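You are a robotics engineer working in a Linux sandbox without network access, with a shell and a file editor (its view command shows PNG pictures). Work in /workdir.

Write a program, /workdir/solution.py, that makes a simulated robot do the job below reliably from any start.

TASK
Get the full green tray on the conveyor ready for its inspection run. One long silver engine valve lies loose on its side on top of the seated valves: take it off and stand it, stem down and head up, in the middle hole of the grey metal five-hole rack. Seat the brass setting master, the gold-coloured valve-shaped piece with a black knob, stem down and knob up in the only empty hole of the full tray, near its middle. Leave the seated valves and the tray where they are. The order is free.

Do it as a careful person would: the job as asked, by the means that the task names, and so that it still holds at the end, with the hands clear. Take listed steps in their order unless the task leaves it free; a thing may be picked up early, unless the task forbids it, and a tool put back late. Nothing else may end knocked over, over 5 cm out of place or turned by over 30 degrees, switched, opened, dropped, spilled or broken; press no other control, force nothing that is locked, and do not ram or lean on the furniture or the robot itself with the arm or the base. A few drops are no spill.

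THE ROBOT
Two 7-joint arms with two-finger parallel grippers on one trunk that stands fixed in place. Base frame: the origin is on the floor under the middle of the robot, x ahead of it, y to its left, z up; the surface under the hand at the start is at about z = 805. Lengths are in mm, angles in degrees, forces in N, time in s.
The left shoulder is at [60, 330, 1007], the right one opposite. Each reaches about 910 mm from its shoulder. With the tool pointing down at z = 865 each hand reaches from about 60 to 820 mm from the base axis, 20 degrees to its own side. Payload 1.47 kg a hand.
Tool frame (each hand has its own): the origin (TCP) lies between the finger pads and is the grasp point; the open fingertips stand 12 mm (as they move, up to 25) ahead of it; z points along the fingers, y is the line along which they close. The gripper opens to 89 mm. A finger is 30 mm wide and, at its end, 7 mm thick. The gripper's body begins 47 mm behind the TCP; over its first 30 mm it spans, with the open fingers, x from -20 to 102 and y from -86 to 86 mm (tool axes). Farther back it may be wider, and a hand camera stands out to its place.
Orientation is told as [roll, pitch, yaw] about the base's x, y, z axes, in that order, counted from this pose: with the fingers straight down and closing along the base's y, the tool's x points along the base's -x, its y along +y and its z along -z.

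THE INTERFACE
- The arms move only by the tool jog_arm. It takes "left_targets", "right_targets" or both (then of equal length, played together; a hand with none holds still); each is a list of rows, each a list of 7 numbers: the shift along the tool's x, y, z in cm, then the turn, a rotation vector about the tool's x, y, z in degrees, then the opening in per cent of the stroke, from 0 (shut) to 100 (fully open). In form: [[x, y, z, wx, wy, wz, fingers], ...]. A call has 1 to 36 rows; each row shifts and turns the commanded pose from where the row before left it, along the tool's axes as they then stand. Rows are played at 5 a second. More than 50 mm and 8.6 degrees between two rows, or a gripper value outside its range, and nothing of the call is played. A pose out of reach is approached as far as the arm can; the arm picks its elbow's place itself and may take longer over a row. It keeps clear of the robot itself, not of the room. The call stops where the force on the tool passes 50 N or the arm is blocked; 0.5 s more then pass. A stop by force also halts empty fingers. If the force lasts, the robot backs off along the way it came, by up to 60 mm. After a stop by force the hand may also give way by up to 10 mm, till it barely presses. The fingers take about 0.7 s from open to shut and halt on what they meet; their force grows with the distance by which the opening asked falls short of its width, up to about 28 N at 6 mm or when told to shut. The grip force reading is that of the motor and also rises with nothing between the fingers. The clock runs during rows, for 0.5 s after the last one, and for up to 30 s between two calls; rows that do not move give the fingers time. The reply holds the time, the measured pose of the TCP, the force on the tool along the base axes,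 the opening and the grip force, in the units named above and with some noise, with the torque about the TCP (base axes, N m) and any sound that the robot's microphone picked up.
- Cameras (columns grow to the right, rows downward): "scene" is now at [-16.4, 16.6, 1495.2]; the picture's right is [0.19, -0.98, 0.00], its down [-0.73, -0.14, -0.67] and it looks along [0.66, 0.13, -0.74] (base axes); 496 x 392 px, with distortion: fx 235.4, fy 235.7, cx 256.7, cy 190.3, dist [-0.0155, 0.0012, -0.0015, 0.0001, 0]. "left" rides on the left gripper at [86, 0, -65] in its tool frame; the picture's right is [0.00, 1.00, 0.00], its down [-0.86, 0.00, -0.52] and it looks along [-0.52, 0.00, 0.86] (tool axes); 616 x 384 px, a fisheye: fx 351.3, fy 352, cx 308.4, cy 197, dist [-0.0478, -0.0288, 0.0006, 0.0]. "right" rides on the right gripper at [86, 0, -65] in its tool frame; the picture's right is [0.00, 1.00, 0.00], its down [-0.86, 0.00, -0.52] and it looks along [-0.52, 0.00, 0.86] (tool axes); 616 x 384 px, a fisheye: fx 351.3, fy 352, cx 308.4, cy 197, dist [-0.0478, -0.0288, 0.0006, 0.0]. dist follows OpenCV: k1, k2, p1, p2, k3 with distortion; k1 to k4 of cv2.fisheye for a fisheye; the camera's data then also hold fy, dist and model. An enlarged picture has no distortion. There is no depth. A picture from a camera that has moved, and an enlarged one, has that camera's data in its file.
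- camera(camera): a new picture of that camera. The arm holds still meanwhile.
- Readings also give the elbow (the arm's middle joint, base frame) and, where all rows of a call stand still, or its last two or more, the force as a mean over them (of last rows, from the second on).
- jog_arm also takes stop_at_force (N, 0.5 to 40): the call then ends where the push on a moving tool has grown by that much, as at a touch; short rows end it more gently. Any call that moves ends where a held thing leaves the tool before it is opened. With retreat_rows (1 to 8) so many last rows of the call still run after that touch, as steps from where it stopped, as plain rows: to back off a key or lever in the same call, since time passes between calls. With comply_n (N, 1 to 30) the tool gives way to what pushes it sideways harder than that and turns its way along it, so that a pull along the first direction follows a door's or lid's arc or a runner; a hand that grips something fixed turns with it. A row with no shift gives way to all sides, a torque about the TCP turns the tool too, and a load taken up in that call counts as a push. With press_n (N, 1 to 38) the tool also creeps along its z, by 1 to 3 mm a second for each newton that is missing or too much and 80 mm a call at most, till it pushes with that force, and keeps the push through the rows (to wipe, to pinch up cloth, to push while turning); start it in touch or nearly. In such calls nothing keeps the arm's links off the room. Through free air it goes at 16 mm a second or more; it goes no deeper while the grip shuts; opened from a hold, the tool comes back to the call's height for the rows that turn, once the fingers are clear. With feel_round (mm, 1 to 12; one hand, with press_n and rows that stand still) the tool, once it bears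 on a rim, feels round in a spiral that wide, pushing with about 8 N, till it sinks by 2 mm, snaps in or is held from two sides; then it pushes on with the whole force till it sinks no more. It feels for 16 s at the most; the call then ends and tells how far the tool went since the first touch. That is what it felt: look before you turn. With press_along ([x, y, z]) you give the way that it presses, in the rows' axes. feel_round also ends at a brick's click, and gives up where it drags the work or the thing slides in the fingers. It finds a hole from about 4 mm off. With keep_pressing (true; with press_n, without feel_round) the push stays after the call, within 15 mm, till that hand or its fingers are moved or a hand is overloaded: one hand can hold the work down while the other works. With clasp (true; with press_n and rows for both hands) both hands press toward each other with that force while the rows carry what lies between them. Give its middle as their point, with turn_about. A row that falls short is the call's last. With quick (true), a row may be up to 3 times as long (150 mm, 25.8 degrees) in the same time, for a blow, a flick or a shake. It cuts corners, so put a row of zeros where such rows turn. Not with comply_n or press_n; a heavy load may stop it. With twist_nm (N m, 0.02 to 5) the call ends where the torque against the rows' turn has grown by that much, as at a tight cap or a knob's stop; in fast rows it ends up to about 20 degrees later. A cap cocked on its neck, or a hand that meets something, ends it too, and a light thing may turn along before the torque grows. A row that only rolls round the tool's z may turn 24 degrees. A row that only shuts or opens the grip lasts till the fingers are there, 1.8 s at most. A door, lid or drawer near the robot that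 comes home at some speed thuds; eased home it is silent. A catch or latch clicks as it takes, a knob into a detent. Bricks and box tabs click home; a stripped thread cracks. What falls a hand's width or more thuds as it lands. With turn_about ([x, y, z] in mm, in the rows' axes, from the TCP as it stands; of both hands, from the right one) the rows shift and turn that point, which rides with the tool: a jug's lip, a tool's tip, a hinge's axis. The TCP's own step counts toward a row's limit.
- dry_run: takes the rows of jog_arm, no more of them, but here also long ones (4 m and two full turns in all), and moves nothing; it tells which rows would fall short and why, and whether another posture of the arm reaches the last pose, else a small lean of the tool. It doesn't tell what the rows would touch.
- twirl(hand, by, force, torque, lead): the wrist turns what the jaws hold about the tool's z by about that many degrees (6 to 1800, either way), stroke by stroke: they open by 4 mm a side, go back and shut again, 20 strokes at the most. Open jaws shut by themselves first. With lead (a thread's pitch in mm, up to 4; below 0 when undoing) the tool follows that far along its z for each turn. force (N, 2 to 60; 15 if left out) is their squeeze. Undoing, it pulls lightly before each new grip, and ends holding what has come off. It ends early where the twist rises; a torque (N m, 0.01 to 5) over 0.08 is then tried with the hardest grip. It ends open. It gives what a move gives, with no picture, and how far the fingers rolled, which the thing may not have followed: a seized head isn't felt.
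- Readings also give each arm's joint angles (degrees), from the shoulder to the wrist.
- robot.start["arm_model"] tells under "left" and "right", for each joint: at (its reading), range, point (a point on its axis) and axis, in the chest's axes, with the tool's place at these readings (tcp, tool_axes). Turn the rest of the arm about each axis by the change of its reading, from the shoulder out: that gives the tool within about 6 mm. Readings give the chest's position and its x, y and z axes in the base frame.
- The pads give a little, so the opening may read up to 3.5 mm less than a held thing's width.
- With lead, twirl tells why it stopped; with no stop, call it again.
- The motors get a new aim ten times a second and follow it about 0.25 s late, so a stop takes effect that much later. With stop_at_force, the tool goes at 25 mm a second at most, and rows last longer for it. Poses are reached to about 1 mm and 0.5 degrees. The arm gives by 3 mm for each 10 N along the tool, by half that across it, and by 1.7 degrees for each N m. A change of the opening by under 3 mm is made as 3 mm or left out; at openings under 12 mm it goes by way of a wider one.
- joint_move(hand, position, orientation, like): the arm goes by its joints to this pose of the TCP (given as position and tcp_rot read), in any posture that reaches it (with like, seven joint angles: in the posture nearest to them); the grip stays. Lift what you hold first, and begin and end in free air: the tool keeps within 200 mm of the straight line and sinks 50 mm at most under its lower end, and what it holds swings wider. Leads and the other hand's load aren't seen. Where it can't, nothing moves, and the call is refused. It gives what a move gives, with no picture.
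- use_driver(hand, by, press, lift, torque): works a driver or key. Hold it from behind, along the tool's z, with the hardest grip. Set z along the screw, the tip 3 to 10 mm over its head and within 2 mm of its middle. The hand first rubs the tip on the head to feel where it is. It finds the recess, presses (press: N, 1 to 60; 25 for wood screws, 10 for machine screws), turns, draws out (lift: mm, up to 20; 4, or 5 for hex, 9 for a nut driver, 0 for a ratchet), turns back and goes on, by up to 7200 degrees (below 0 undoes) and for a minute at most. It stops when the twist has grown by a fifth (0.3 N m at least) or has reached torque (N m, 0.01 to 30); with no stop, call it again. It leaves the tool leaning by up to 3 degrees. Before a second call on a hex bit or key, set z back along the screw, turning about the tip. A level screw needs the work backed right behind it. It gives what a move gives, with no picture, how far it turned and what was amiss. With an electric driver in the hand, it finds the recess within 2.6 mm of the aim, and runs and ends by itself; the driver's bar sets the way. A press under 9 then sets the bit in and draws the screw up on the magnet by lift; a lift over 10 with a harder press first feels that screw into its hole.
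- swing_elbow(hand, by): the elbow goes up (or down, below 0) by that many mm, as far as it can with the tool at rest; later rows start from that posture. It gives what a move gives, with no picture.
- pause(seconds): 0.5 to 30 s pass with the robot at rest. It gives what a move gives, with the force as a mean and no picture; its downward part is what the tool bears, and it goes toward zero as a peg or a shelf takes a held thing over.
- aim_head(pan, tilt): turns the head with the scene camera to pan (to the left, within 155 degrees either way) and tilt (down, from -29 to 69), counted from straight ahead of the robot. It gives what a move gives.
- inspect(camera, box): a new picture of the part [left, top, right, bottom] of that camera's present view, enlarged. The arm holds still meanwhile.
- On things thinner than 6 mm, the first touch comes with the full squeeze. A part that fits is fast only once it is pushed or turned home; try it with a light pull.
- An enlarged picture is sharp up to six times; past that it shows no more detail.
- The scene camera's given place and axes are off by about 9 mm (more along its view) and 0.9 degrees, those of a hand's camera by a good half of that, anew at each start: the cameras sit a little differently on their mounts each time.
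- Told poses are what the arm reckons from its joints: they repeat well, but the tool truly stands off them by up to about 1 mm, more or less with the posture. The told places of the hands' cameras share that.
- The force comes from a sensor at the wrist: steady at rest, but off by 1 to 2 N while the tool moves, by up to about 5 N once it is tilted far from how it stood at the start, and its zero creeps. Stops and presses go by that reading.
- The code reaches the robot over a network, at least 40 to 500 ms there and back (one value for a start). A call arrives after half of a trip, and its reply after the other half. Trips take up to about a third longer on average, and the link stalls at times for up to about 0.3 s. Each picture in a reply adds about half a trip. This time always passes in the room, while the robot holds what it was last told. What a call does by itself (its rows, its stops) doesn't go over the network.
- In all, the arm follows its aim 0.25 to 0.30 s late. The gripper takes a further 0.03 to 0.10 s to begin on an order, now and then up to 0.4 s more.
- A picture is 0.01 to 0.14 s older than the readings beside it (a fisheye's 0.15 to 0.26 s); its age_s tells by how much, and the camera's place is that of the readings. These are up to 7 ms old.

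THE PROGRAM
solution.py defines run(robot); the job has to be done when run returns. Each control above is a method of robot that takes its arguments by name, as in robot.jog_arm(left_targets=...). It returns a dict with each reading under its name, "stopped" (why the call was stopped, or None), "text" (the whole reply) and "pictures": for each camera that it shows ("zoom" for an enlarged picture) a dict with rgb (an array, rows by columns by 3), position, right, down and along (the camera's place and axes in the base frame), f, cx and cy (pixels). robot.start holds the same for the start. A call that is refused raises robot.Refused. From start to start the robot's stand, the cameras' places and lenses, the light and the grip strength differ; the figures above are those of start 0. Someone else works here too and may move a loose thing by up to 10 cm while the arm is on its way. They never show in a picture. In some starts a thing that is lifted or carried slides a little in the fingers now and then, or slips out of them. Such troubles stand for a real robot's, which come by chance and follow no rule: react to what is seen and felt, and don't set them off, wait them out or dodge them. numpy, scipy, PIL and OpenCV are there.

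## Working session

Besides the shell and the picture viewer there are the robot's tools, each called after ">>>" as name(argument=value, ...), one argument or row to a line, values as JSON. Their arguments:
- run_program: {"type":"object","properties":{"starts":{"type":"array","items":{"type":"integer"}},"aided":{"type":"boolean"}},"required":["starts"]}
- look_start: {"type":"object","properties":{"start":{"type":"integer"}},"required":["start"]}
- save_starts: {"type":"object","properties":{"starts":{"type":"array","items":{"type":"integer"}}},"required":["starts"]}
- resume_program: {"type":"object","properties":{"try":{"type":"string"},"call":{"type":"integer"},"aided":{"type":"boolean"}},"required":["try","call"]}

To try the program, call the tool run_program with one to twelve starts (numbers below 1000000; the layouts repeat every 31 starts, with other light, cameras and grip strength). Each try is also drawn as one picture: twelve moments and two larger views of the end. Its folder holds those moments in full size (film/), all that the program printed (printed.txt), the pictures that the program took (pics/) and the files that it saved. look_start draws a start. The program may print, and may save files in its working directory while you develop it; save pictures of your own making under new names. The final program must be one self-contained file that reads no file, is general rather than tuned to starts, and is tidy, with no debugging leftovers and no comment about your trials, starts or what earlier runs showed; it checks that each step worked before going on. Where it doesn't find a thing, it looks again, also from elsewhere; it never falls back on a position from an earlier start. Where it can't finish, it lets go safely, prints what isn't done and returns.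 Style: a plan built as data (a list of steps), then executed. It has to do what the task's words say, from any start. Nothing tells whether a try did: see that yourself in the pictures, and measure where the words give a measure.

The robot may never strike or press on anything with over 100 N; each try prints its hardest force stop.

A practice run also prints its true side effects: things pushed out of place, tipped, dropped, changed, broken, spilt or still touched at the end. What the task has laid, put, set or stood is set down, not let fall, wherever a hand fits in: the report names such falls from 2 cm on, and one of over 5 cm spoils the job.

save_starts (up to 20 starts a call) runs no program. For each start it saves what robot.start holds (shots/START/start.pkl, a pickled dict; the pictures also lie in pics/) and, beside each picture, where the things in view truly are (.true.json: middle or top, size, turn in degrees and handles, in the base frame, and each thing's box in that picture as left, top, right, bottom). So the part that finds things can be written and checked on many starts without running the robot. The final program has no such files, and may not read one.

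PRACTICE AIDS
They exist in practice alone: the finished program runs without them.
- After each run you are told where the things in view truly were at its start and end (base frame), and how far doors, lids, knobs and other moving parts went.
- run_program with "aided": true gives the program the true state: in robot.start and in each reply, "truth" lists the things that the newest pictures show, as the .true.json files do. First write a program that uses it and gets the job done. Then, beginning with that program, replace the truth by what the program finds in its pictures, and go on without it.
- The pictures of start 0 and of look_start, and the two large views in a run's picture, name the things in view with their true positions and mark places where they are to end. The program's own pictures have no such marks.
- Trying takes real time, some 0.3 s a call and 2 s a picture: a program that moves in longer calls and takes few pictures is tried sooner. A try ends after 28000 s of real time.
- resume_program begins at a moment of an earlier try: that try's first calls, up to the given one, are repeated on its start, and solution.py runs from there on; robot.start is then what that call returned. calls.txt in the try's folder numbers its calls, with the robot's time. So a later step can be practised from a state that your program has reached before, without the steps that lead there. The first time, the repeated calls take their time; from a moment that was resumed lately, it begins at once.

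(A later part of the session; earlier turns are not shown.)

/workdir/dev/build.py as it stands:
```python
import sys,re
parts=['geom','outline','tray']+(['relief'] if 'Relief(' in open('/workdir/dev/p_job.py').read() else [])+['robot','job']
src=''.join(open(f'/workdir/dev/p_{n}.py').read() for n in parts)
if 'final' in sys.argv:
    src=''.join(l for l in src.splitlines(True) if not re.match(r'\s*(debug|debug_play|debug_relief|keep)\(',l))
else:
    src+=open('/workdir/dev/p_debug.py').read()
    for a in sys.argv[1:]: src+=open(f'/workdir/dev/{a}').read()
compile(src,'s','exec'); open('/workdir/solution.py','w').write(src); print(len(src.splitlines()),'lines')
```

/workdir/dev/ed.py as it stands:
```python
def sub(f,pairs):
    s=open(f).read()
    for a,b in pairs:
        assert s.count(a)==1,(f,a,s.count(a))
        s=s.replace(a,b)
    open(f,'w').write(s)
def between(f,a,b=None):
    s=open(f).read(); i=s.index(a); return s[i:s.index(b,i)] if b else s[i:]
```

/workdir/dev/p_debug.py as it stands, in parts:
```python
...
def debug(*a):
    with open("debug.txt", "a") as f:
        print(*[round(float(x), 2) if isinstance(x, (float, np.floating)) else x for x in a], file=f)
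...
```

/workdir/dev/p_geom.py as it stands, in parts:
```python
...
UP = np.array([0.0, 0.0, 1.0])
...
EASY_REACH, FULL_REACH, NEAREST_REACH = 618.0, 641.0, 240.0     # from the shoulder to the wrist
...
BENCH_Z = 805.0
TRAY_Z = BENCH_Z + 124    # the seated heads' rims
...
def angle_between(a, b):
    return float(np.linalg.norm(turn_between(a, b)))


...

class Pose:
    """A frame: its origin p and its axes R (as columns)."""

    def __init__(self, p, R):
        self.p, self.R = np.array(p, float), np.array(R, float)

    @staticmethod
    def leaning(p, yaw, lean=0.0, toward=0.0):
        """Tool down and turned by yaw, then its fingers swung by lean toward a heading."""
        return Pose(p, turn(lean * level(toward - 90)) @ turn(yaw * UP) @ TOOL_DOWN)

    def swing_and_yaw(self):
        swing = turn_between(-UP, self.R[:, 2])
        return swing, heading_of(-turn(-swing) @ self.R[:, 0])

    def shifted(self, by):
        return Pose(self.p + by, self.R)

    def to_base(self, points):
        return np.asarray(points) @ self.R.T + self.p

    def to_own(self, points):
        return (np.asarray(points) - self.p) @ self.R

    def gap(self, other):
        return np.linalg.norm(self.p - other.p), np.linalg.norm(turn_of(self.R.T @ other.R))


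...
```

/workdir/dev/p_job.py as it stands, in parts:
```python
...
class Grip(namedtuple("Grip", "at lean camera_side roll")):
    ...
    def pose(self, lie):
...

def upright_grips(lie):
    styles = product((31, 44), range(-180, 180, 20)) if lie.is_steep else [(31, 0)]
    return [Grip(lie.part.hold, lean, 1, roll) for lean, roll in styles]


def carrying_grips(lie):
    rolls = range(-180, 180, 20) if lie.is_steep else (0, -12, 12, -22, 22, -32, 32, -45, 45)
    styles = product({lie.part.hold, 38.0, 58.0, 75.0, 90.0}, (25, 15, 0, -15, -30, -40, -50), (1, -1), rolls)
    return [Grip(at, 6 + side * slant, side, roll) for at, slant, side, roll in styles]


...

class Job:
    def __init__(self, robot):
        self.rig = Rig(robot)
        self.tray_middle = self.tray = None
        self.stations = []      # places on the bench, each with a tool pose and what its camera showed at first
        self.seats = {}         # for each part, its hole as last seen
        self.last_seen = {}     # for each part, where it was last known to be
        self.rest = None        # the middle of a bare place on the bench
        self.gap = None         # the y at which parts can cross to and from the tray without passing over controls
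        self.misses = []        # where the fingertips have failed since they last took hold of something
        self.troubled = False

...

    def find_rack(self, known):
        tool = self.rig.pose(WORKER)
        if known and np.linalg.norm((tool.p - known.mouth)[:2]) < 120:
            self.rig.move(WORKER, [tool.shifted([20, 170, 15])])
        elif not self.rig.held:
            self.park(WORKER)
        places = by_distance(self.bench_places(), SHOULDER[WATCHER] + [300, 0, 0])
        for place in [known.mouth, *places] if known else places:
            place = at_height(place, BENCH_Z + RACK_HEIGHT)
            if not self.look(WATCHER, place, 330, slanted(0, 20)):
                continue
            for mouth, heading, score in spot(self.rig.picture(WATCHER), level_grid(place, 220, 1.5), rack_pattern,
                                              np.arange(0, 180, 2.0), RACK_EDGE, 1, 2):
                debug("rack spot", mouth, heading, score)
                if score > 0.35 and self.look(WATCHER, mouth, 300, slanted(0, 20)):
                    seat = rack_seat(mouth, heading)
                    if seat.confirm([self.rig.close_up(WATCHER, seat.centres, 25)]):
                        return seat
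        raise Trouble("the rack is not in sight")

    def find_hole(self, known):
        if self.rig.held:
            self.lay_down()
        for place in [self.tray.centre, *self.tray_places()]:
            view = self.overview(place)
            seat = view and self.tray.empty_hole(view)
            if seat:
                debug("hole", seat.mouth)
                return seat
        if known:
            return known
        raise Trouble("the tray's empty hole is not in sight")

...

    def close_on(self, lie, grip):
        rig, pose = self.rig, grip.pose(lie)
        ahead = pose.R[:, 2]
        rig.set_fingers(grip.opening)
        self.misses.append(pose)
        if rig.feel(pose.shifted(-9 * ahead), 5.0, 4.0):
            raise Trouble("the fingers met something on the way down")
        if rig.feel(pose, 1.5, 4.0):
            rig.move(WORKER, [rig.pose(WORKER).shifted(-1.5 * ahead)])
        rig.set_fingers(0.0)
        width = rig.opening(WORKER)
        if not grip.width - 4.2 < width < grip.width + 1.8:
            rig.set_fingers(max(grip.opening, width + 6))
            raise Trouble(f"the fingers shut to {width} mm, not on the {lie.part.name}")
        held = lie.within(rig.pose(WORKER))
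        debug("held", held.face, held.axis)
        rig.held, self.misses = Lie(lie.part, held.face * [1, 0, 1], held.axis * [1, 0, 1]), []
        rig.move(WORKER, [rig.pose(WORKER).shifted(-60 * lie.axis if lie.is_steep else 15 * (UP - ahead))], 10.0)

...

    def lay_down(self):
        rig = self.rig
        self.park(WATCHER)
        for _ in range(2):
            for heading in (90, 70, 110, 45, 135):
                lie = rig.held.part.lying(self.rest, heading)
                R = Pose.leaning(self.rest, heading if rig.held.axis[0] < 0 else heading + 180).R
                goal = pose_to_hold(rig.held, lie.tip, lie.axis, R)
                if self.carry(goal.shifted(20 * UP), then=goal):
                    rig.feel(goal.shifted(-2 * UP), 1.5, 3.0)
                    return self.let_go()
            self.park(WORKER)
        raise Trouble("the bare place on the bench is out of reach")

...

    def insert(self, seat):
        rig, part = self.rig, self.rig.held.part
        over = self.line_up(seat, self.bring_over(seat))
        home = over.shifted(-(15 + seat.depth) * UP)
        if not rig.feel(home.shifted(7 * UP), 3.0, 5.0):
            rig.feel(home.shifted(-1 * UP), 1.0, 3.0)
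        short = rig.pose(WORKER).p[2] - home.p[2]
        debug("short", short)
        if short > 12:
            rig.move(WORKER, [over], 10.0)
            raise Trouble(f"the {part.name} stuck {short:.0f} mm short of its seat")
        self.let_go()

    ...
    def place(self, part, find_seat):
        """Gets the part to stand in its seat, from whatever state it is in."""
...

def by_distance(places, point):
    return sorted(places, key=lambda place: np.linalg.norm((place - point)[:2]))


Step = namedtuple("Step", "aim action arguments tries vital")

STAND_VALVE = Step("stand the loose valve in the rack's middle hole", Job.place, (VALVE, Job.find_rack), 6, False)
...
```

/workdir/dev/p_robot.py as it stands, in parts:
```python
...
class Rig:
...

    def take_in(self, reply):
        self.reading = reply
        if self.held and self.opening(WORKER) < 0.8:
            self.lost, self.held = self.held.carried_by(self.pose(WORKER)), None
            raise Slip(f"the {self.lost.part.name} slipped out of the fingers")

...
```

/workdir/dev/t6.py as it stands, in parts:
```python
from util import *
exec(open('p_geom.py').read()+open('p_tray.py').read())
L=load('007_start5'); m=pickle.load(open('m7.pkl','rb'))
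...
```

```bash
cd /workdir/dev; cat p_outline.py
```

```text
# ---------------------------------------------------------------- matching outlines to pictures

def greenness(rgb):
    """About 0.55 on the tray's plastic, in light or shade, and 0 on metal."""
    r, g, b = np.moveaxis(cv2.GaussianBlur(rgb.astype(np.float32), (0, 0), 0.7), -1, 0)
    return (g - 0.5 * (r + b)) / (g + 8)


def edge_field(rgb, blur, faint):
    """Per pixel, the doubled angle of the edge's normal as a vector; its length says how clear it is."""
    image = np.log(cv2.GaussianBlur(rgb.astype(np.float32), (0, 0), blur) + 12)
    grey = image.mean(2, keepdims=True)
    image = 0.6 * grey + 1.5 * (image - grey)
    gx, gy = (cv2.Sobel(image, cv2.CV_32F, *order) * blur / 8 for order in ((1, 0), (0, 1)))
    xx, yy, xy = (gx * gx).sum(2), (gy * gy).sum(2), (gx * gy).sum(2)
    return np.dstack([xx - yy, 2 * xy]) / (xx + yy + faint ** 2)[..., None]


def edginess(rgb):
    return np.linalg.norm(edge_field(rgb, 1.5, 0.05), axis=2)


def own_edges(view, blur, faint, warp=lambda image: image):
    """The edge field of a view's picture, less that of its backdrop."""
    field, *behind = [edge_field(warp(image), blur, faint) for image in (view.rgb, *view.backdrop)]
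    return field - np.median(behind, 0) if behind else field


def soft_edges(view, pixels, faint):
    """A view's own edges, spread over about so many pixels."""
    pixels = 1.15 ** round(np.log(pixels) / np.log(1.15))
    if (pixels, faint) not in view.fields:
        field = own_edges(view, max(0.9, 0.4 * pixels), faint)
        view.fields[pixels, faint] = cv2.GaussianBlur(field, (0, 0), 0.6 * pixels)
    return view.fields[pixels, faint]


def doubled_normal(dx, dy):
    return np.stack([dy * dy - dx * dx, -2 * dx * dy], -1) / (dx * dx + dy * dy + 1e-12)[..., None]


def agreement(view, field, points, tangents):
    """How well each point of each outline lies on an edge that runs its way (-1 to 1)."""
    pixels = view.project(points)
    step = view.project(points + 0.1 * tangents) - pixels
    found = cv2.remap(field, pixels.astype(np.float32), None, cv2.INTER_LINEAR)
    return (found * doubled_normal(step[..., 0], step[..., 1])).sum(-1)


def fit_outline(views, outline, near, spans, faint, exposed=lambda points, eye: True):
    """The numbers x within +-spans for which outline(x, eye) best lies on the views' edges.

    Only exposed points count. Returns x and the mean agreement in the view that agrees least."""
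    spans = np.array(spans, float)
    best = np.zeros(len(spans))
    shown = []
    for view in views:
        points = outline(best[None], view.eye.p)[0][0]
        shown.append(view.shows(points) & exposed(points, view.eye.p))
        if view.shows(points).mean() < 0.4 or shown[-1].sum() < 10:
            return best, 0.0
    for size, reach, crowd in ((1.0, spans, 50), (0.3, np.minimum(spans, 3.5), 30)):
        fields = [soft_edges(view, size * view.scale(near), faint) for view in views]

        def scores(x):
            return [agreement(view, field, *outline(x, view.eye.p))[:, mask].mean(1)
                    for view, field, mask in zip(views, fields, shown)]

        best = optimize.differential_evolution(
            lambda x: -np.mean(scores(x.T), 0), np.column_stack([best - reach, best + reach]), x0=best,
            popsize=crowd, maxiter=28, tol=0, mutation=(0.3, 0.9), recombination=0.9, polish=False,
            vectorized=True, updating="deferred", seed=1).x
    return best, float(np.min(scores(best[None])))


def spot(view, grid, pattern_at, headings, faint, allowed, count):
    """The places on a level grid where pattern_at(heading) fits best: [(place, heading, score)].

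    A pattern holds edge points, their tangents and weights (below 0 where no edge should be),
    and points of its body, which cannot be green."""
    step = grid[0, 1, 0] - grid[0, 0, 0]
    shape = (fft.next_fast_len(len(grid) + int(110 / step)),) * 2
    field = own_edges(view, 0.8, faint, lambda image: view.sample(grid, image.astype(np.float32)))
    field = cv2.GaussianBlur(field * view.shows(grid)[..., None], (0, 0), 0.6)
    edges = fft.fft2(field[..., 0] + 1j * field[..., 1], shape)
    green = fft.fft2(np.clip((view.sample(grid, greenness(view.rgb)) - 0.3) * 6, 0, 1), shape)

    def kernel(points, values):
        cells = np.round(points[:, :2] / step).astype(int)
        image = np.zeros(shape, np.complex64)
        np.add.at(image, (cells[:, 1], cells[:, 0]), values)
        return fft.fft2(image).conj()

    maps = []
    for heading in headings:
        points, tangents, weights, body = pattern_at(heading)
        match = edges * kernel(points, weights * (doubled_normal(*tangents.T[:2]) @ [1, 1j]))
        match -= green * kernel(body, 1.5 / len(body))
        maps.append(fft.ifft2(match).real[:len(grid), :len(grid)].copy())
    score = np.max(maps, 0) * allowed
    peaks = np.argwhere((score == ndimage.maximum_filter(score, 11)) & (score > 0))
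    peaks = sorted(peaks, key=lambda cell: -score[tuple(cell)])[:count]
    return [(grid[i, j], headings[np.argmax([m[i, j] for m in maps])], score[i, j]) for i, j in peaks]


class Part:
    """A valve-shaped part. Its profile gives radii along the axis, from the head's face to the tip."""

    def __init__(self, name, profile, knob, brass):
        self.name, self.knob, self.brass = name, knob, brass
        along, radius = np.array(profile, float).T
        self.length = along[-1]
        self.hold = -knob / 2 if knob else 38.0     # where along it the fingers hold it to stand it up
        s = np.r_[np.arange(3.0, 12.0, 1.5), np.arange(12.0, self.length, 3.0)]
        r = np.interp(s, along, radius)
        slope = np.interp(s + 0.5, along, radius) - np.interp(s - 0.5, along, radius)
        self.sides = np.column_stack([s, r, slope])
        self.rings = [(0.0, HEAD_RADIUS, -1, 16), (2.0, HEAD_RADIUS, 1, 12), (self.length, radius[-1], 1, 6)]
        if knob:
            self.sides = np.vstack([self.sides, [(s, KNOB_RADIUS, 0) for s in np.arange(2 - knob, -2, 3.0)]])
            self.rings.append((-knob, KNOB_RADIUS, -1, 8))

    def outline(self, face, axis, eye):
        """Points and tangents of the silhouettes seen from eye, for n faces and axes (n x 3)."""
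        ahead = ((eye - face) * axis).sum(1, keepdims=True)
        toward = eye - face - ahead * axis
        distance = np.linalg.norm(toward, axis=1, keepdims=True)
        toward = toward / distance
        frame = np.stack([axis, toward, np.cross(axis, toward)], 1)
        points, tangents = [], []
        s, r, slope = self.sides.T
        cos = np.clip((r + slope * (ahead - s)) / distance, -1, 1)
        for sin in (np.sqrt(1 - cos ** 2), -np.sqrt(1 - cos ** 2)):
            points.append(np.stack([s + 0 * cos, r * cos, r * sin], -1))
            tangents.append(np.stack([1 + 0 * cos, slope * cos, slope * sin], -1))
        for s, r, facing, count in self.rings:
            half = np.arcsin(np.linspace(-0.97, 0.97, count))
            cos = np.where((ahead - s) * facing > 0, -1, 1) * np.cos(half)
            sin = np.sin(half) + 0 * cos
            points.append(np.stack([s + 0 * cos, r * cos, r * sin], -1))
            tangents.append(np.stack([0 * cos, -sin, cos], -1))
        return face[:, None] + np.hstack(points) @ frame, np.hstack(tangents) @ frame

    def best_lie(self, faces, axes, views):
        """Of these faces and axes, the pair that fits the views best without passing through the bench."""
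        lowest = np.minimum(faces[:, 2] - 6, faces[:, 2] + axes[:, 2] * self.length)
        faces, axes, scores = faces[lowest > BENCH_Z - 6], axes[lowest > BENCH_Z - 6], 0.0
        for view in views:
            field = soft_edges(view, 1.3 * view.scale(faces.mean(0)), PART_EDGE)
            scores += agreement(view, field, *self.outline(faces, axes, view.eye.p)).mean(1)
        return Lie(self, faces[np.argmax(scores)], axes[np.argmax(scores)])

    def lying(self, middle, heading, pitch=0.0):
        """The part at rest on a level top, its middle over this point of the top; then its tip pitched down."""
        slope = np.arctan((HEAD_RADIUS - STEM_RADIUS) / (self.length - 2))
        centre = middle + (HEAD_RADIUS + 0.3 - np.sin(slope) * self.length / 2) * UP
        axis = slanted(heading, 90 + np.degrees(slope) + pitch)
        return Lie(self, centre - axis * self.length / 2, axis)

    def pattern(self, heading, pitch):
        """The lying part from above; its stem's edges must not run on past its ends, nor beside it."""
        lie = self.lying(np.zeros(3), heading, pitch)
        points, tangents = (a[0] for a in self.outline(lie.face[None], lie.axis[None], 3000 * UP))
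        side = level(heading + 90)
        beyond = lie.at(np.r_[-self.knob - np.arange(4, 25, 2), self.length + np.arange(4, 25, 2)])
        beside = lie.at(np.arange(20, self.length, 8))
        bare = np.vstack([row + offset * side for row, gap in ((beyond, STEM_RADIUS), (beside, 9))
                          for offset in (-gap, gap)])
        weights = np.r_[np.full(len(points), 1 / len(points)), np.full(len(bare), -0.6 / len(bare))]
        tangents = np.vstack([tangents, np.tile(lie.axis, (len(bare), 1))])
        return np.vstack([points, bare]), tangents, weights, lie.at(np.arange(2, self.length - 4, 1.5))


class Lie:
    """Where a part is: the middle of its head's face, and the direction to its tip."""

    def __init__(self, part, face, axis):
        self.part, self.face, self.axis = part, np.array(face, float), unit(axis)

    def at(self, s):
        return self.face + np.multiply.outer(s, self.axis)

    @property
    def tip(self):
        return self.at(self.part.length)

    @property
    def ends(self):
        return self.at([-self.part.knob, self.part.length])

    @property
    def middle(self):
        return self.at(self.part.length / 2)

    @property
    def is_steep(self):
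        return self.axis[2] < -0.8

    def within(self, pose):
        return Lie(self.part, pose.to_own(self.face), self.axis @ pose.R)

    def carried_by(self, pose):
        return Lie(self.part, pose.to_base(self.face), pose.R @ self.axis)

    def is_brass(self, view):
        """Whether a good share of the stem is much yellower than a grey thing would be."""
        across = np.outer(np.linspace(-2, 2, 7), unit(np.cross(self.axis, view.eye.p - self.middle)))
        r, g, b = view.sample(self.at(np.arange(4.0, self.part.length - 4)) + across[:, None]).T
        debug("colour", self.part.name, np.mean((r - b > 0.3 * (r + b + 8)) & (r > 0.9 * g)))
        return np.mean((r - b > 0.3 * (r + b + 8)) & (r > 0.9 * g)) > 0.25

    def hides(self, points, view, margin):
        """Which points are in line with the part in this view, or within a margin of that."""
        rim = self.part.outline(self.face[None], self.axis[None], view.eye.p)[0][0]
        body = cKDTree(view.project(np.vstack([rim, self.at(np.arange(-self.part.knob, 12))])))
        return np.isfinite(body.query(view.project(points), distance_upper_bound=margin * view.scale(self.middle))[0])

    def behind_head(self, points, eye):
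        centre = self.at(1.0)
        beyond, ahead = (points - centre) @ self.axis, (eye - centre) @ self.axis
        crossing = points + (eye - points) * (beyond / (beyond - ahead + 1e-9))[:, None]
        return (beyond * ahead < 0) & (np.linalg.norm(crossing - centre, axis=1) < HEAD_RADIUS - 2)

    def refined(self, views, side, spans, hidden=(-99, -99)):
        """The best fit near this one, and its agreement.

        spans: how far off it may be along its axis; its head to that side, and across; its tip likewise.
        The side may be given for each of the two. hidden: the stretch of its length that does not show."""
        at_head, at_tip = (np.array([self.axis, unit(way), unit(np.cross(self.axis, way))])
                           for way in np.broadcast_to(side, (2, 3)))

        def moved(x):
            face = self.face + x[:, :3] @ at_head
            return face, unit(self.tip + x[:, [0, 3, 4]] @ at_tip - face)

        def exposed(points, eye):
            s = (points - self.face) @ self.axis
            return ((s < hidden[0]) | (s > hidden[1])) & ~self.behind_head(points, eye)

        x, score = fit_outline(views, lambda x, eye: self.part.outline(*moved(x), eye),
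                               self.middle, spans, PART_EDGE, exposed)
        face, axis = moved(x[None])
        return Lie(self.part, face[0], axis[0]), score

    def sightlines(self, view):
        return view.eye.p - [self.face, self.tip]

    def at_true_depth(self, views):
        """The lie that fits all views best: of those in line with this one in the first view, then slid or reversed."""
        heights, pitches = np.array(list(product(np.arange(BENCH_Z + 5, TRAY_Z + 70, 2.5), range(-100, 101, 2)))).T
        sight = unit(self.sightlines(views[0])[0])
        faces = self.face + np.outer(heights - self.face[2], sight / sight[2])
        axes = turn(np.outer(pitches, unit(np.cross(sight, self.axis)))) @ self.axis
        line = self.part.best_lie(faces, axes, views)
        slides = np.arange(-45.0, 45)
        return self.part.best_lie(line.at(np.r_[slides, self.part.length - slides]),
                                  np.repeat([line.axis, -line.axis], len(slides), 0), views)


class Seat:
    """A funnelled hole, known by like marks at offsets from its mouth, of which at least so many must show.

    A mark is made of level circles: (depth under the mouth, radius)."""

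    def __init__(self, mouth, offsets, circles, depth, faint, needed):
        self.mouth, self.offsets, self.circles = np.array(mouth, float), offsets, circles
        self.depth, self.faint, self.needed = depth, faint, needed
        self.in_doubt = False

    @property
    def centres(self):
        return self.mouth + self.offsets

    def holds(self, lie):
        return bool(lie) and np.linalg.norm((lie.tip - self.mouth)[:2]) < 10

    def fitted(self, view):
        """The shift and turn (mm in 100) that best lay the marks on this view, and each mark's agreement."""
        spokes = level(np.arange(0, 360, 15.0))
        points = np.vstack([offset - sunk * UP + radius * spokes
                            for offset in self.offsets for sunk, radius in self.circles])
        tangents = np.tile(np.cross(UP, spokes), (len(points) // len(spokes), 1))

        def outline(x, eye):
            swing = np.cross(UP, points) * x[:, 3, None, None] / 100
            return self.mouth + x[:, None, :3] + points + swing, tangents

        x, _ = fit_outline([view], outline, self.mouth, [8, 8, 0.01, 5], self.faint)
        field = cv2.GaussianBlur(edge_field(view.rgb, 1.0, self.faint), (0, 0), 1.0)
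        return x, agreement(view, field, *outline(x[None], None)).reshape(len(self.offsets), -1).mean(1)

    def confirm(self, views):
        """Says whether the views show the seat within some mm. If so, brings it and them into agreement."""
        shifts, marks = map(np.array, zip(*map(self.fitted, views)))
        debug("seat", self.mouth, shifts.round(1).tolist(), marks.round(2).tolist())
        self.in_doubt = marks.mean(1).min() < 0.25 or (marks.max(0) > 0.3).sum() < self.needed
        if not self.in_doubt:
            x = shifts.mean(0)
            self.mouth, self.offsets = self.mouth + x[:3], self.offsets @ turn(np.degrees(x[3] / 100) * UP).T
            for view, shift in zip(views, shifts):
                view.eye = view.eye.shifted((x - shift)[:3])
        return not self.in_doubt


def rack_seat(mouth, heading):
    posts = np.outer(np.arange(-2, 3), POST_SPACING * level(heading))
    return Seat(mouth, posts, [(0, FUNNEL_RADIUS), (0, POST_RADIUS), (8, 3.75)], RACK_DEPTH, RACK_EDGE, 5)


def rack_pattern(heading):
    spokes = level(np.arange(0, 360, 15.0))
    rims = np.vstack([post + radius * spokes for post in rack_seat(np.zeros(3), heading).offsets
                      for radius in (FUNNEL_RADIUS, POST_RADIUS)])
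    return rims, np.resize(np.cross(UP, spokes), rims.shape), np.full(len(rims), 1 / len(rims)), rims


VALVE = Part("long valve", [(2, 13.5), (3.5, 11), (7.5, 6), (12, 3.5), (18, 2.6), (110, 2.5)], 0.0, False)
MASTER = Part("brass master", [(2.2, 13.5), (7.5, 4.5), (12, 2.5), (100, 2.5)], 22.0, True)
```

```bash
cd /workdir/runs; python3 - <<'E'
import glob,re,ast
for f in sorted(glob.glob('*/debug.txt')):
    first={}; held=0; out=[]
    for l in open(f):
        if l.startswith('held'): held+=1
        if l.startswith('pic '):
            try: t=ast.literal_eval(l[l.index('['):])
            except Exception: continue
            for e in t:
                k=e[0]; p=e[1:3]
                if k not in first: first[k]=p
                d=max(abs(p[0]-first[k][0]),abs(p[1]-first[k][1]))
                if d>8 and (k=='v' or held==0 or (k=='b' and held<=1)):
                    out.append((k,first[k],p,held)); first[k]=p
    if out: print(f,out)
E
grep -l "no longer where" */printed.txt; python3 -c "import pyflakes" ; python3 -c "import pycodestyle"
```

```text
011_start1/printed.txt
011_start2/printed.txt
011_start3/printed.txt
012_start5/printed.txt
020_start0/printed.txt
025_start1/printed.txt
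025_start2/printed.txt
025_start6/printed.txtTraceback (most recent call last):
  File "<string>", line 1, in <module>
    import pyflakes
ModuleNotFoundError: No module named 'pyflakes'
Traceback (most recent call last):
  File "<string>", line 1, in <module>
    import pycodestyle
ModuleNotFoundError: No module named 'pycodestyle'
```

```bash
cd /workdir/dev; python3 build.py final; awk 'length>120{print FILENAME": "FNR": "length": "$0}' ../solution.py; cat > lint.py <<'E'
import ast,re,collections
src=open('/workdir/solution.py').read(); t=ast.parse(src)
loads=collections.Counter()
for n in ast.walk(t):
    if isinstance(n,ast.Name) and isinstance(n.ctx,ast.Load): loads[n.id]+=1
    if isinstance(n,ast.Attribute) and isinstance(n.ctx,ast.Load): loads[n.attr]+=1
for n in ast.walk(t):
    if isinstance(n,(ast.FunctionDef,ast.ClassDef)) and not loads[n.name] and not n.name.startswith('__'): print('unused def',n.name)
    if isinstance(n,(ast.Import,ast.ImportFrom)):
        for a in n.names:
            if not loads[a.asname or a.name]: print('unused import',a.name)
    if isinstance(n,ast.Attribute) and isinstance(n.ctx,ast.Store) and not loads[n.attr]: print('unused attr',n.attr)
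for n in t.body:
    if isinstance(n,ast.Assign):
        for m in ast.walk(n):
            if isinstance(m,ast.Name) and isinstance(m.ctx,ast.Store) and not loads[m.id]: print('unused const',m.id)
for f in ast.walk(t):
    if isinstance(f,ast.FunctionDef):
        st={m.id for m in ast.walk(f) if isinstance(m,ast.Name) and isinstance(m.ctx,ast.Store)}|{a.arg for a in f.args.args}
        ld={m.id for m in ast.walk(f) if isinstance(m,ast.Name) and isinstance(m.ctx,ast.Load)}
        u=st-ld-{'_','self'}
        if u: print(f.name,'unused locals',u)
print(re.findall(r'(?i).*(?:debug|truth|pickle|open\(|trial|aided).*',src))
E
python3 lint.py
```

```text
1575 lines
../solution.py: 675: 122:             warp = np.column_stack([np.eye(2) * near / far, (other.eye + (layer.eye * (1 - near) - other.eye) / far)[:2]])
../solution.py: 721: 128:         on_a_box = (ndimage.minimum_filter(self.tops, 11) > BENCH_Z + 25) & (ndimage.maximum_filter(self.tops, 7) < TRAY_Z - 15)
../solution.py: 765: 122:     return (np.linalg.norm(one.to_base(centres)[:, None] - other.to_base(centres), axis=2) - radii - radii[:, None]).min()
../solution.py: 908: 122:         self.take_in(self.robot.joint_move(hand=hand, position=pose.p.tolist(), orientation=angles.tolist(), like=joints))
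../solution.py: 1320: 122:                 effort = abs(grip.at - lie.part.hold) / 30 + angle_between(pose.R[:, 2], -UP) / 15 + 6 * abs(pose.R[2, 1])
smoothest unused locals {'sums'}
outline unused locals {'eye'}
[]
```

```bash
cd /workdir/dev; python3 - <<'E'
from ed import *
sub('p_relief.py',[
('''            warp = np.column_stack([np.eye(2) * near / far, (other.eye + (layer.eye * (1 - near) - other.eye) / far)[:2]])
''','''            origin = other.eye + (layer.eye * (1 - near) - other.eye) / far
            warp = np.column_stack([np.eye(2) * near / far, origin[:2]])
'''),
('''        on_a_box = (ndimage.minimum_filter(self.tops, 11) > BENCH_Z + 25) & (ndimage.maximum_filter(self.tops, 7) < TRAY_Z - 15)
        knobs = (self.tops > ridges + 4) & on_a_box
''','''        on_a_box = ndimage.minimum_filter(self.tops, 11) > BENCH_Z + 25
        off_the_tray = ndimage.maximum_filter(self.tops, 7) < TRAY_Z - 15
        knobs = (self.tops > ridges + 4) & on_a_box & off_the_tray
'''),
])
sub('p_robot.py',[
('''    return (np.linalg.norm(one.to_base(centres)[:, None] - other.to_base(centres), axis=2) - radii - radii[:, None]).min()
''','''    distances = np.linalg.norm(one.to_base(centres)[:, None] - other.to_base(centres), axis=2)
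    return (distances - radii - radii[:, None]).min()
'''),
('''        self.take_in(self.robot.joint_move(hand=hand, position=pose.p.tolist(), orientation=angles.tolist(), like=joints))
''','''        reply = self.robot.joint_move(hand=hand, position=pose.p.tolist(), orientation=angles.tolist(), like=joints)
        self.take_in(reply)
'''),
('''    def take_in(self, reply):
''','''    def take_in(self, reply):
        """Keeps a reply's readings, and notices if the fingers have shut on nothing."""
'''),
])
sub('p_job.py',[
('''                effort = abs(grip.at - lie.part.hold) / 30 + angle_between(pose.R[:, 2], -UP) / 15 + 6 * abs(pose.R[2, 1])
                effort += (grip.camera_side < 0) + max(0, reach - EASY_REACH) / 5 + reach / 300
''','''                effort = abs(grip.at - lie.part.hold) / 30 + (grip.camera_side < 0)
                effort += angle_between(pose.R[:, 2], -UP) / 15 + 6 * abs(pose.R[2, 1])
                effort += max(0, reach - EASY_REACH) / 5 + reach / 300
'''),
('''class Job:
    def __init__''','''class Job:
    """What is known of the scene, and the actions that the plan's steps call on."""

    def __init__'''),
('''    def find_rack(self, known):
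''','''    def find_rack(self, known):
        """The rack's middle hole, looked for first where it was last seen and then all over the bench."""
'''),
('''    def find_hole(self, known):
''','''    def find_hole(self, known):
        """The tray's empty hole; or the one seen before, if none is empty now, as the master may be in it."""
'''),
('''    def close_on(self, lie, grip):
''','''    def close_on(self, lie, grip):
        """Feels its way down to the part, shuts the fingers, checks their width and lifts."""
'''),
('''    def lay_down(self):
''','''    def lay_down(self):
        """Sets the held part down on the bare place."""
'''),
('''    def insert(self, seat):
''','''    def insert(self, seat):
        """Lowers the held part into the seat by touch, and lets go only if it went all the way."""
'''),
('''def upright_grips(lie):
''','''def upright_grips(lie):
    """Grips in which the part can be stood upright."""
'''),
('''def carrying_grips(lie):
''','''def carrying_grips(lie):
    """Grips that will do to bring the part to the bench."""
'''),
('''def by_distance(places, point):
    return sorted(places, key=lambda place: np.linalg.norm((place - point)[:2]))


Step =''','''# ---------------------------------------------------------------- the plan

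Step ='''),
])
sub('p_geom.py',[('''class Pose:
''','''def by_distance(places, point):
    return sorted(places, key=lambda place: np.linalg.norm((place - point)[:2]))


class Pose:
''')])
E
python3 build.py final; awk 'length>120{print FILENAME": "FNR": "length": "$0}' ../solution.py; python3 lint.py; grep -n "^# ---\|^class " ../solution.py; tail -48 ../solution.py; md5sum ../solution.py
```

```text
1592 lines
smoothest unused locals {'sums'}
outline unused locals {'eye'}
[]
48:class Trouble(Exception):
52:class Slip(Trouble):
56:# ---------------------------------------------------------------- geometry
105:class Pose:
133:class View:
213:# ---------------------------------------------------------------- matching outlines to pictures
318:class Part:
386:class Lie:
471:class Seat:
531:# ---------------------------------------------------------------- the tray, and the cameras' true places
629:class Tray:
658:# ---------------------------------------------------------------- heights of the things round a part
709:class Relief:
743:# ---------------------------------------------------------------- the robot
783:class Rig:
939:# ---------------------------------------------------------------- grips
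957:class Grip(namedtuple("Grip", "at lean camera_side roll")):
1052:# ---------------------------------------------------------------- the job
1072:class Job:
1549:# ---------------------------------------------------------------- the plan
            self.lay_down()
        self.clear_hands()


# ---------------------------------------------------------------- the plan

Step = namedtuple("Step", "aim action arguments tries vital")

STAND_VALVE = Step("stand the loose valve in the rack's middle hole", Job.place, (VALVE, Job.find_rack), 6, False)
SEAT_MASTER = Step("seat the brass master in the tray's empty hole", Job.place, (MASTER, Job.find_hole), 6, False)
PLAN = [
    Step("find the tray", Job.survey, (), 3, True),
    Step("calibrate the right camera", Job.calibrate, (WATCHER,), 3, True),
    Step("calibrate the left camera", Job.calibrate, (WORKER,), 3, True),
    Step("look the bench over", Job.record_bench, (), 3, True),
    Step("find a bare place on the bench", Job.find_rest, (), 3, True),
    Step("look for a way round the controls", Job.find_gap, (), 3, True),
    STAND_VALVE,
    SEAT_MASTER,
    STAND_VALVE._replace(tries=3),      # only a look, if it still stands
    Step("move the hands clear", Job.finish, (), 3, False),
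]


def attempt(job, step):
    """Tries a step till it works or its tries are used up; says whether it worked."""
    used = 0
    while used < step.tries:
        try:
            if job.troubled:
                job.recover()
            step.action(job, *step.arguments)
            return True
        except (Trouble, job.rig.robot.Refused, ValueError, IndexError) as trouble:
            print(f"Trying to {step.aim}: {trouble}.")
            job.troubled = True
            used += 0.25 if isinstance(trouble, Slip) else 1
    return False


def run(robot):
    job, done = Job(robot), {step.aim: False for step in PLAN}
    for step in PLAN:
        done[step.aim] = attempt(job, step)
        if step.vital and not done[step.aim]:
            break
    undone = [aim for aim in done if not done[aim]]
    print("Not done: " + "; ".join(undone) + "." if undone else "Done.")
9bfe1b7a4d74d420d7d3eafc5cec1e72  ../solution.py
```

>>> run_program(
  starts=[107,108,109,110,111,112,113,114,115,116,117,118],
  aided=false,
)

```text
start 107: the program ran to its end; ended at 2513 s after 1778 calls; force stops 0; side effects: none; picture: runs/027_start107/film.png
truly, at the start (base frame, mm): long engine valve middle [720.0, -5.0, 938.0], turned 180.0 degrees; third rack hole top [265.0, -325.0, 813.0], turned 0.0 degrees; brass setting master middle [310.0, 170.0, 814.0], turned 0.0 degrees; infeed out button middle [528.0, 200.0, 865.0], slid to -0.0 (shut 0.0, open 4.0); outfeed in button middle [528.0, 155.0, 865.0], slid to -0.0 (shut 0.0, open 4.0); infeed in button middle [528.0, 245.0, 865.0], slid to -0.0 (shut 0.0, open 4.0); outfeed out button middle [528.0, 110.0, 865.0], slid to -0.0 (shut 0.0, open 4.0); belt stop button middle [528.0, 65.0, 865.0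], slid to -0.0 (shut 0.0, open 4.0); engine valve middle [629.0, 182.0, 882.0], turned 0.0 degrees; engine valve middle [629.0, 229.0, 882.0], turned 0.0 degrees; engine valve middle [629.0, 135.0, 882.0], turned 0.0 degrees; engine valve middle [629.0, 276.0, 882.0], turned 0.0 degrees; engine valve middle [629.0, 88.0, 882.0], turned 0.0 degrees; engine valve middle [652.0, 206.0, 882.0], turned 0.0 degrees; engine valve middle [652.0, 159.0, 882.0], turned 0.0 degrees; tray clamp switch middle [528.0, 15.0, 872.0], turned to 0.0 degrees (shut 0.0, open 90.0)
truly, at the end (base frame, mm): long engine valve middle [720.0, -5.0, 938.0], turned 180.0 degrees; third rack hole top [265.0, -325.0, 813.0], turned 0.0 degrees; brass setting master middle [324.0, -21.0, 814.0], turned -174.0 degrees; first clamp rod middle [546.0, 437.0, 874.0], slid to -0.0 (shut 0.0, open 32.0); reject bin middle [280.0, -600.0, 835.0], turned 2.0 degrees; infeed in button middle [528.0, 245.0, 865.0], slid to -0.0 (shut 0.0, open 4.0); engine valve middle [629.0, 370.0, 882.0], turned 0.0 degrees; rework bin middle [280.0, -720.0, 835.0], turned -3.0 degrees; engine valve middle [629.0, 323.0, 882.0], turned 0.0 degrees; leak tester flap middle [523.0, -410.0, 1016.0], turned to 100.0 degrees (shut 0.0, open 100.0); infeed out button middle [528.0, 200.0, 865.0], slid to -0.0 (shut 0.0, open 4.0); engine valve middle [652.0, 347.0, 882.0], turned 0.0 degrees; engine valve middle [629.0, 276.0, 882.0], turned 0.0 degrees; engine valve middle [652.0, 300.0, 882.0], turned 0.0 degrees; engine valve middle [675.0, 370.0, 882.0], turned 0.0 degrees; leak test button middle [395.0, -440.0, 851.0], slid to -0.0 (shut 0.0, open 4.0)
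truly, parts that move: infeed out button slides from 0 (shut) to 4 (open) mm: -0 at the start, -0 to -0 on the way, -0 at the end; outfeed in button slides from 0 (shut) to 4 (open) mm: -0 at the start, -0 to -0 on the way, -0 at the end; infeed in button slides from 0 (shut) to 4 (open) mm: -0 at the start, -0 to -0 on the way, -0 at the end; outfeed out button slides from 0 (shut) to 4 (open) mm: -0 at the start, -0 to -0 on the way, -0 at the end; belt stop button slides from 0 (shut) to 4 (open) mm: -0 at the start, -0 to -0 on the way, -0 at the end; tray clamp switch turns from 0 (shut) to 90 (open) degrees: 0 at the start, 0 to 0 on the way, 0 at the end; first clamp rod slides from 0 (shut) to 32 (open) mm: -0 at the start, -0 to -0 on the way, -0 at the end; leak tester flap turns from 0 (shut) to 100 (open) degrees: 100 at the start, 100 to 100 on the way, 100 at the end
Trying to calibrate the right camera: the right camera's views of the tray disagree by 2.2 mm.
Trying to stand the loose valve in the rack's middle hole: the rack is not in sight.
Trying to stand the loose valve in the rack's middle hole: the rack is not in sight.
Trying to stand the loose valve in the rack's middle hole: the rack is not in sight.
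Trying to stand the loose valve in the rack's middle hole: the rack is not in sight.
Trying to stand the loose valve in the rack's middle hole: the rack is not in sight.
Trying to stand the loose valve in the rack's middle hole: the rack is not in sight.
Trying to seat the brass master in the tray's empty hole: the hole is no longer where it was seen.
Trying to seat the brass master in the tray's empty hole: the hole is no longer where it was seen.
Trying to seat the brass master in the tray's empty hole: the hole is no longer where it was seen.
Trying to seat the brass master in the tray's empty hole: the hole is no longer where it was seen.
Trying to seat the brass master in the tray's empty hole: the hole is no longer where it was seen.
Trying to seat the brass master in the tray's empty hole: the hole is no longer where it was seen.
Trying to stand the loose valve in the rack's middle hole: the rack is not in sight.
Trying to stand the loose valve in the rack's middle hole: the rack is not in sight.
Trying to stand the loose valve in the rack's middle hole: the rack is not in sight.
Not done: stand the loose valve in the rack's middle hole; seat the brass master in the tray's empty hole.

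start 108: the program ran to its end; ended at 523 s after 269 calls; force stops 0; side effects: none; picture: runs/027_start108/film.png
truly, at the start (base frame, mm): long engine valve middle [720.0, -5.0, 938.0], turned 180.0 degrees; third rack hole top [265.0, -325.0, 813.0], turned 0.0 degrees; brass setting master middle [310.0, 170.0, 814.0], turned 0.0 degrees; outfeed in button middle [528.0, 155.0, 865.0], slid to -0.0 (shut 0.0, open 4.0); outfeed out button middle [528.0, 110.0, 865.0], slid to -0.0 (shut 0.0, open 4.0); infeed out button middle [528.0, 200.0, 865.0], slid to -0.0 (shut 0.0, open 4.0); belt stop button middle [528.0, 65.0, 865.0], slid to -0.0 (shut 0.0, open 4.0); infeed in button middle [528.0, 245.0, 865.0], slid to -0.0 (shut 0.0, open 4.0); tray clamp switch middle [528.0, 15.0, 872.0], turned to 0.0 degrees (shut 0.0, open 90.0); gauge power button middle [405.0, -227.0, 857.0], slid to -0.0 (shut 0.0, open 4.0); conveyor emergency stop middle [522.0, -100.0, 893.0], slid to 0.0 (shut 0.0, open 8.0); engine valve middle [629.0, 135.0, 882.0], turned 0.0 degrees; gauge set button middle [405.0, -273.0, 857.0], slid to -0.0 (shut 0.0, open 4.0); engine valve middle [629.0, 182.0, 882.0], turned 0.0 degrees; power switch middle [528.0, -40.0, 872.0], turned to 90.0 degrees (shut 0.0, open 90.0); engine valve middle [629.0, 88.0, 882.0], turned 0.0 degrees
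truly, at the end (base frame, mm): long engine valve middle [267.0, -327.0, 868.0], turned 139.0 degrees; third rack hole top [265.0, -325.0, 813.0], turned 0.0 degrees; brass setting master middle [769.0, 89.0, 891.0], turned 51.0 degrees; first clamp rod middle [546.0, 437.0, 874.0], slid to -0.0 (shut 0.0, open 32.0); reject bin middle [280.0, -600.0, 835.0], turned 2.0 degrees; infeed in button middle [528.0, 245.0, 865.0], slid to -0.0 (shut 0.0, open 4.0); engine valve middle [629.0, 370.0, 882.0], turned 0.0 degrees; rework bin middle [280.0, -720.0, 835.0], turned -3.0 degrees; engine valve middle [629.0, 323.0, 882.0], turned 0.0 degrees; leak tester flap middle [523.0, -410.0, 1016.0], turned to 100.0 degrees (shut 0.0, open 100.0); infeed out button middle [528.0, 200.0, 865.0], slid to -0.0 (shut 0.0, open 4.0); engine valve middle [652.0, 347.0, 882.0], turned 0.0 degrees; engine valve middle [629.0, 276.0, 882.0], turned 0.0 degrees; engine valve middle [652.0, 300.0, 882.0], turned 0.0 degrees; leak test button middle [395.0, -440.0, 851.0], slid to -0.0 (shut 0.0, open 4.0); engine valve middle [675.0, 370.0, 882.0], turned 0.0 degrees
truly, parts that move: outfeed in button slides from 0 (shut) to 4 (open) mm: -0 at the start, -0 to -0 on the way, -0 at the end; outfeed out button slides from 0 (shut) to 4 (open) mm: -0 at the start, -0 to -0 on the way, -0 at the end; infeed out button slides from 0 (shut) to 4 (open) mm: -0 at the start, -0 to -0 on the way, -0 at the end; belt stop button slides from 0 (shut) to 4 (open) mm: -0 at the start, -0 to -0 on the way, -0 at the end; infeed in button slides from 0 (shut) to 4 (open) mm: -0 at the start, -0 to -0 on the way, -0 at the end; tray clamp switch turns from 0 (shut) to 90 (open) degrees: 0 at the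 start, 0 to 0 on the way, 0 at the end; gauge power button slides from 0 (shut) to 4 (open) mm: -0 at the start, -0 to -0 on the way, -0 at the end; conveyor emergency stop slides from 0 (shut) to 8 (open) mm: 0 at the start, 0 to 0 on the way, 0 at the end
Done.

start 109: the program ran to its end; ended at 759 s after 366 calls; force stops 0; side effects: none; picture: runs/027_start109/film.png
truly, at the start (base frame, mm): long engine valve middle [720.0, -5.0, 938.0], turned 180.0 degrees; third rack hole top [265.0, -325.0, 813.0], turned 0.0 degrees; brass setting master middle [310.0, 170.0, 814.0], turned 0.0 degrees; gauge power button middle [405.0, -227.0, 857.0], slid to -0.0 (shut 0.0, open 4.0); gauge set button middle [405.0, -273.0, 857.0], slid to -0.0 (shut 0.0, open 4.0); outfeed in button middle [528.0, 155.0, 865.0], slid to -0.0 (shut 0.0, open 4.0); outfeed out button middle [528.0, 110.0, 865.0], slid to -0.0 (shut 0.0, open 4.0); infeed out button middle [528.0, 200.0, 865.0], slid to -0.0 (shut 0.0, open 4.0); leak tester flap middle [523.0, -410.0, 1016.0], turned to 100.0 degrees (shut 0.0, open 100.0); belt stop button middle [528.0, 65.0, 865.0], slid to -0.0 (shut 0.0, open 4.0); conveyor emergency stop middle [522.0, -100.0, 893.0], slid to 0.0 (shut 0.0, open 8.0); infeed in button middle [528.0, 245.0, 865.0], slid to -0.0 (shut 0.0, open 4.0); tray clamp switch middle [528.0, 15.0, 872.0], turned to 0.0 degrees (shut 0.0, open 90.0); engine valve middle [629.0, 135.0, 882.0], turned 0.0 degrees; engine valve middle [629.0, 182.0, 882.0], turned 0.0 degrees; valve sample rack middle [265.0, -325.0, 826.0], turned 0.0 degrees
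truly, at the end (base frame, mm): long engine valve middle [261.0, -326.0, 868.0], turned 127.0 degrees; third rack hole top [265.0, -325.0, 813.0], turned 0.0 degrees; brass setting master middle [769.0, 89.0, 891.0], turned 42.0 degrees; first clamp rod middle [546.0, 437.0, 874.0], slid to -0.0 (shut 0.0, open 32.0); reject bin middle [280.0, -600.0, 835.0], turned 2.0 degrees; infeed in button middle [528.0, 245.0, 865.0], slid to -0.0 (shut 0.0, open 4.0); engine valve middle [629.0, 370.0, 882.0], turned 0.0 degrees; rework bin middle [280.0, -720.0, 835.0], turned -3.0 degrees; engine valve middle [629.0, 323.0, 882.0], turned 0.0 degrees; leak tester flap middle [523.0, -410.0, 1016.0], turned to 100.0 degrees (shut 0.0, open 100.0); infeed out button middle [528.0, 200.0, 865.0], slid to -0.0 (shut 0.0, open 4.0); engine valve middle [652.0, 347.0, 882.0], turned 0.0 degrees; engine valve middle [629.0, 276.0, 882.0], turned 0.0 degrees; engine valve middle [652.0, 300.0, 882.0], turned 0.0 degrees; leak test button middle [395.0, -440.0, 851.0], slid to -0.0 (shut 0.0, open 4.0); engine valve middle [675.0, 370.0, 882.0], turned 0.0 degrees
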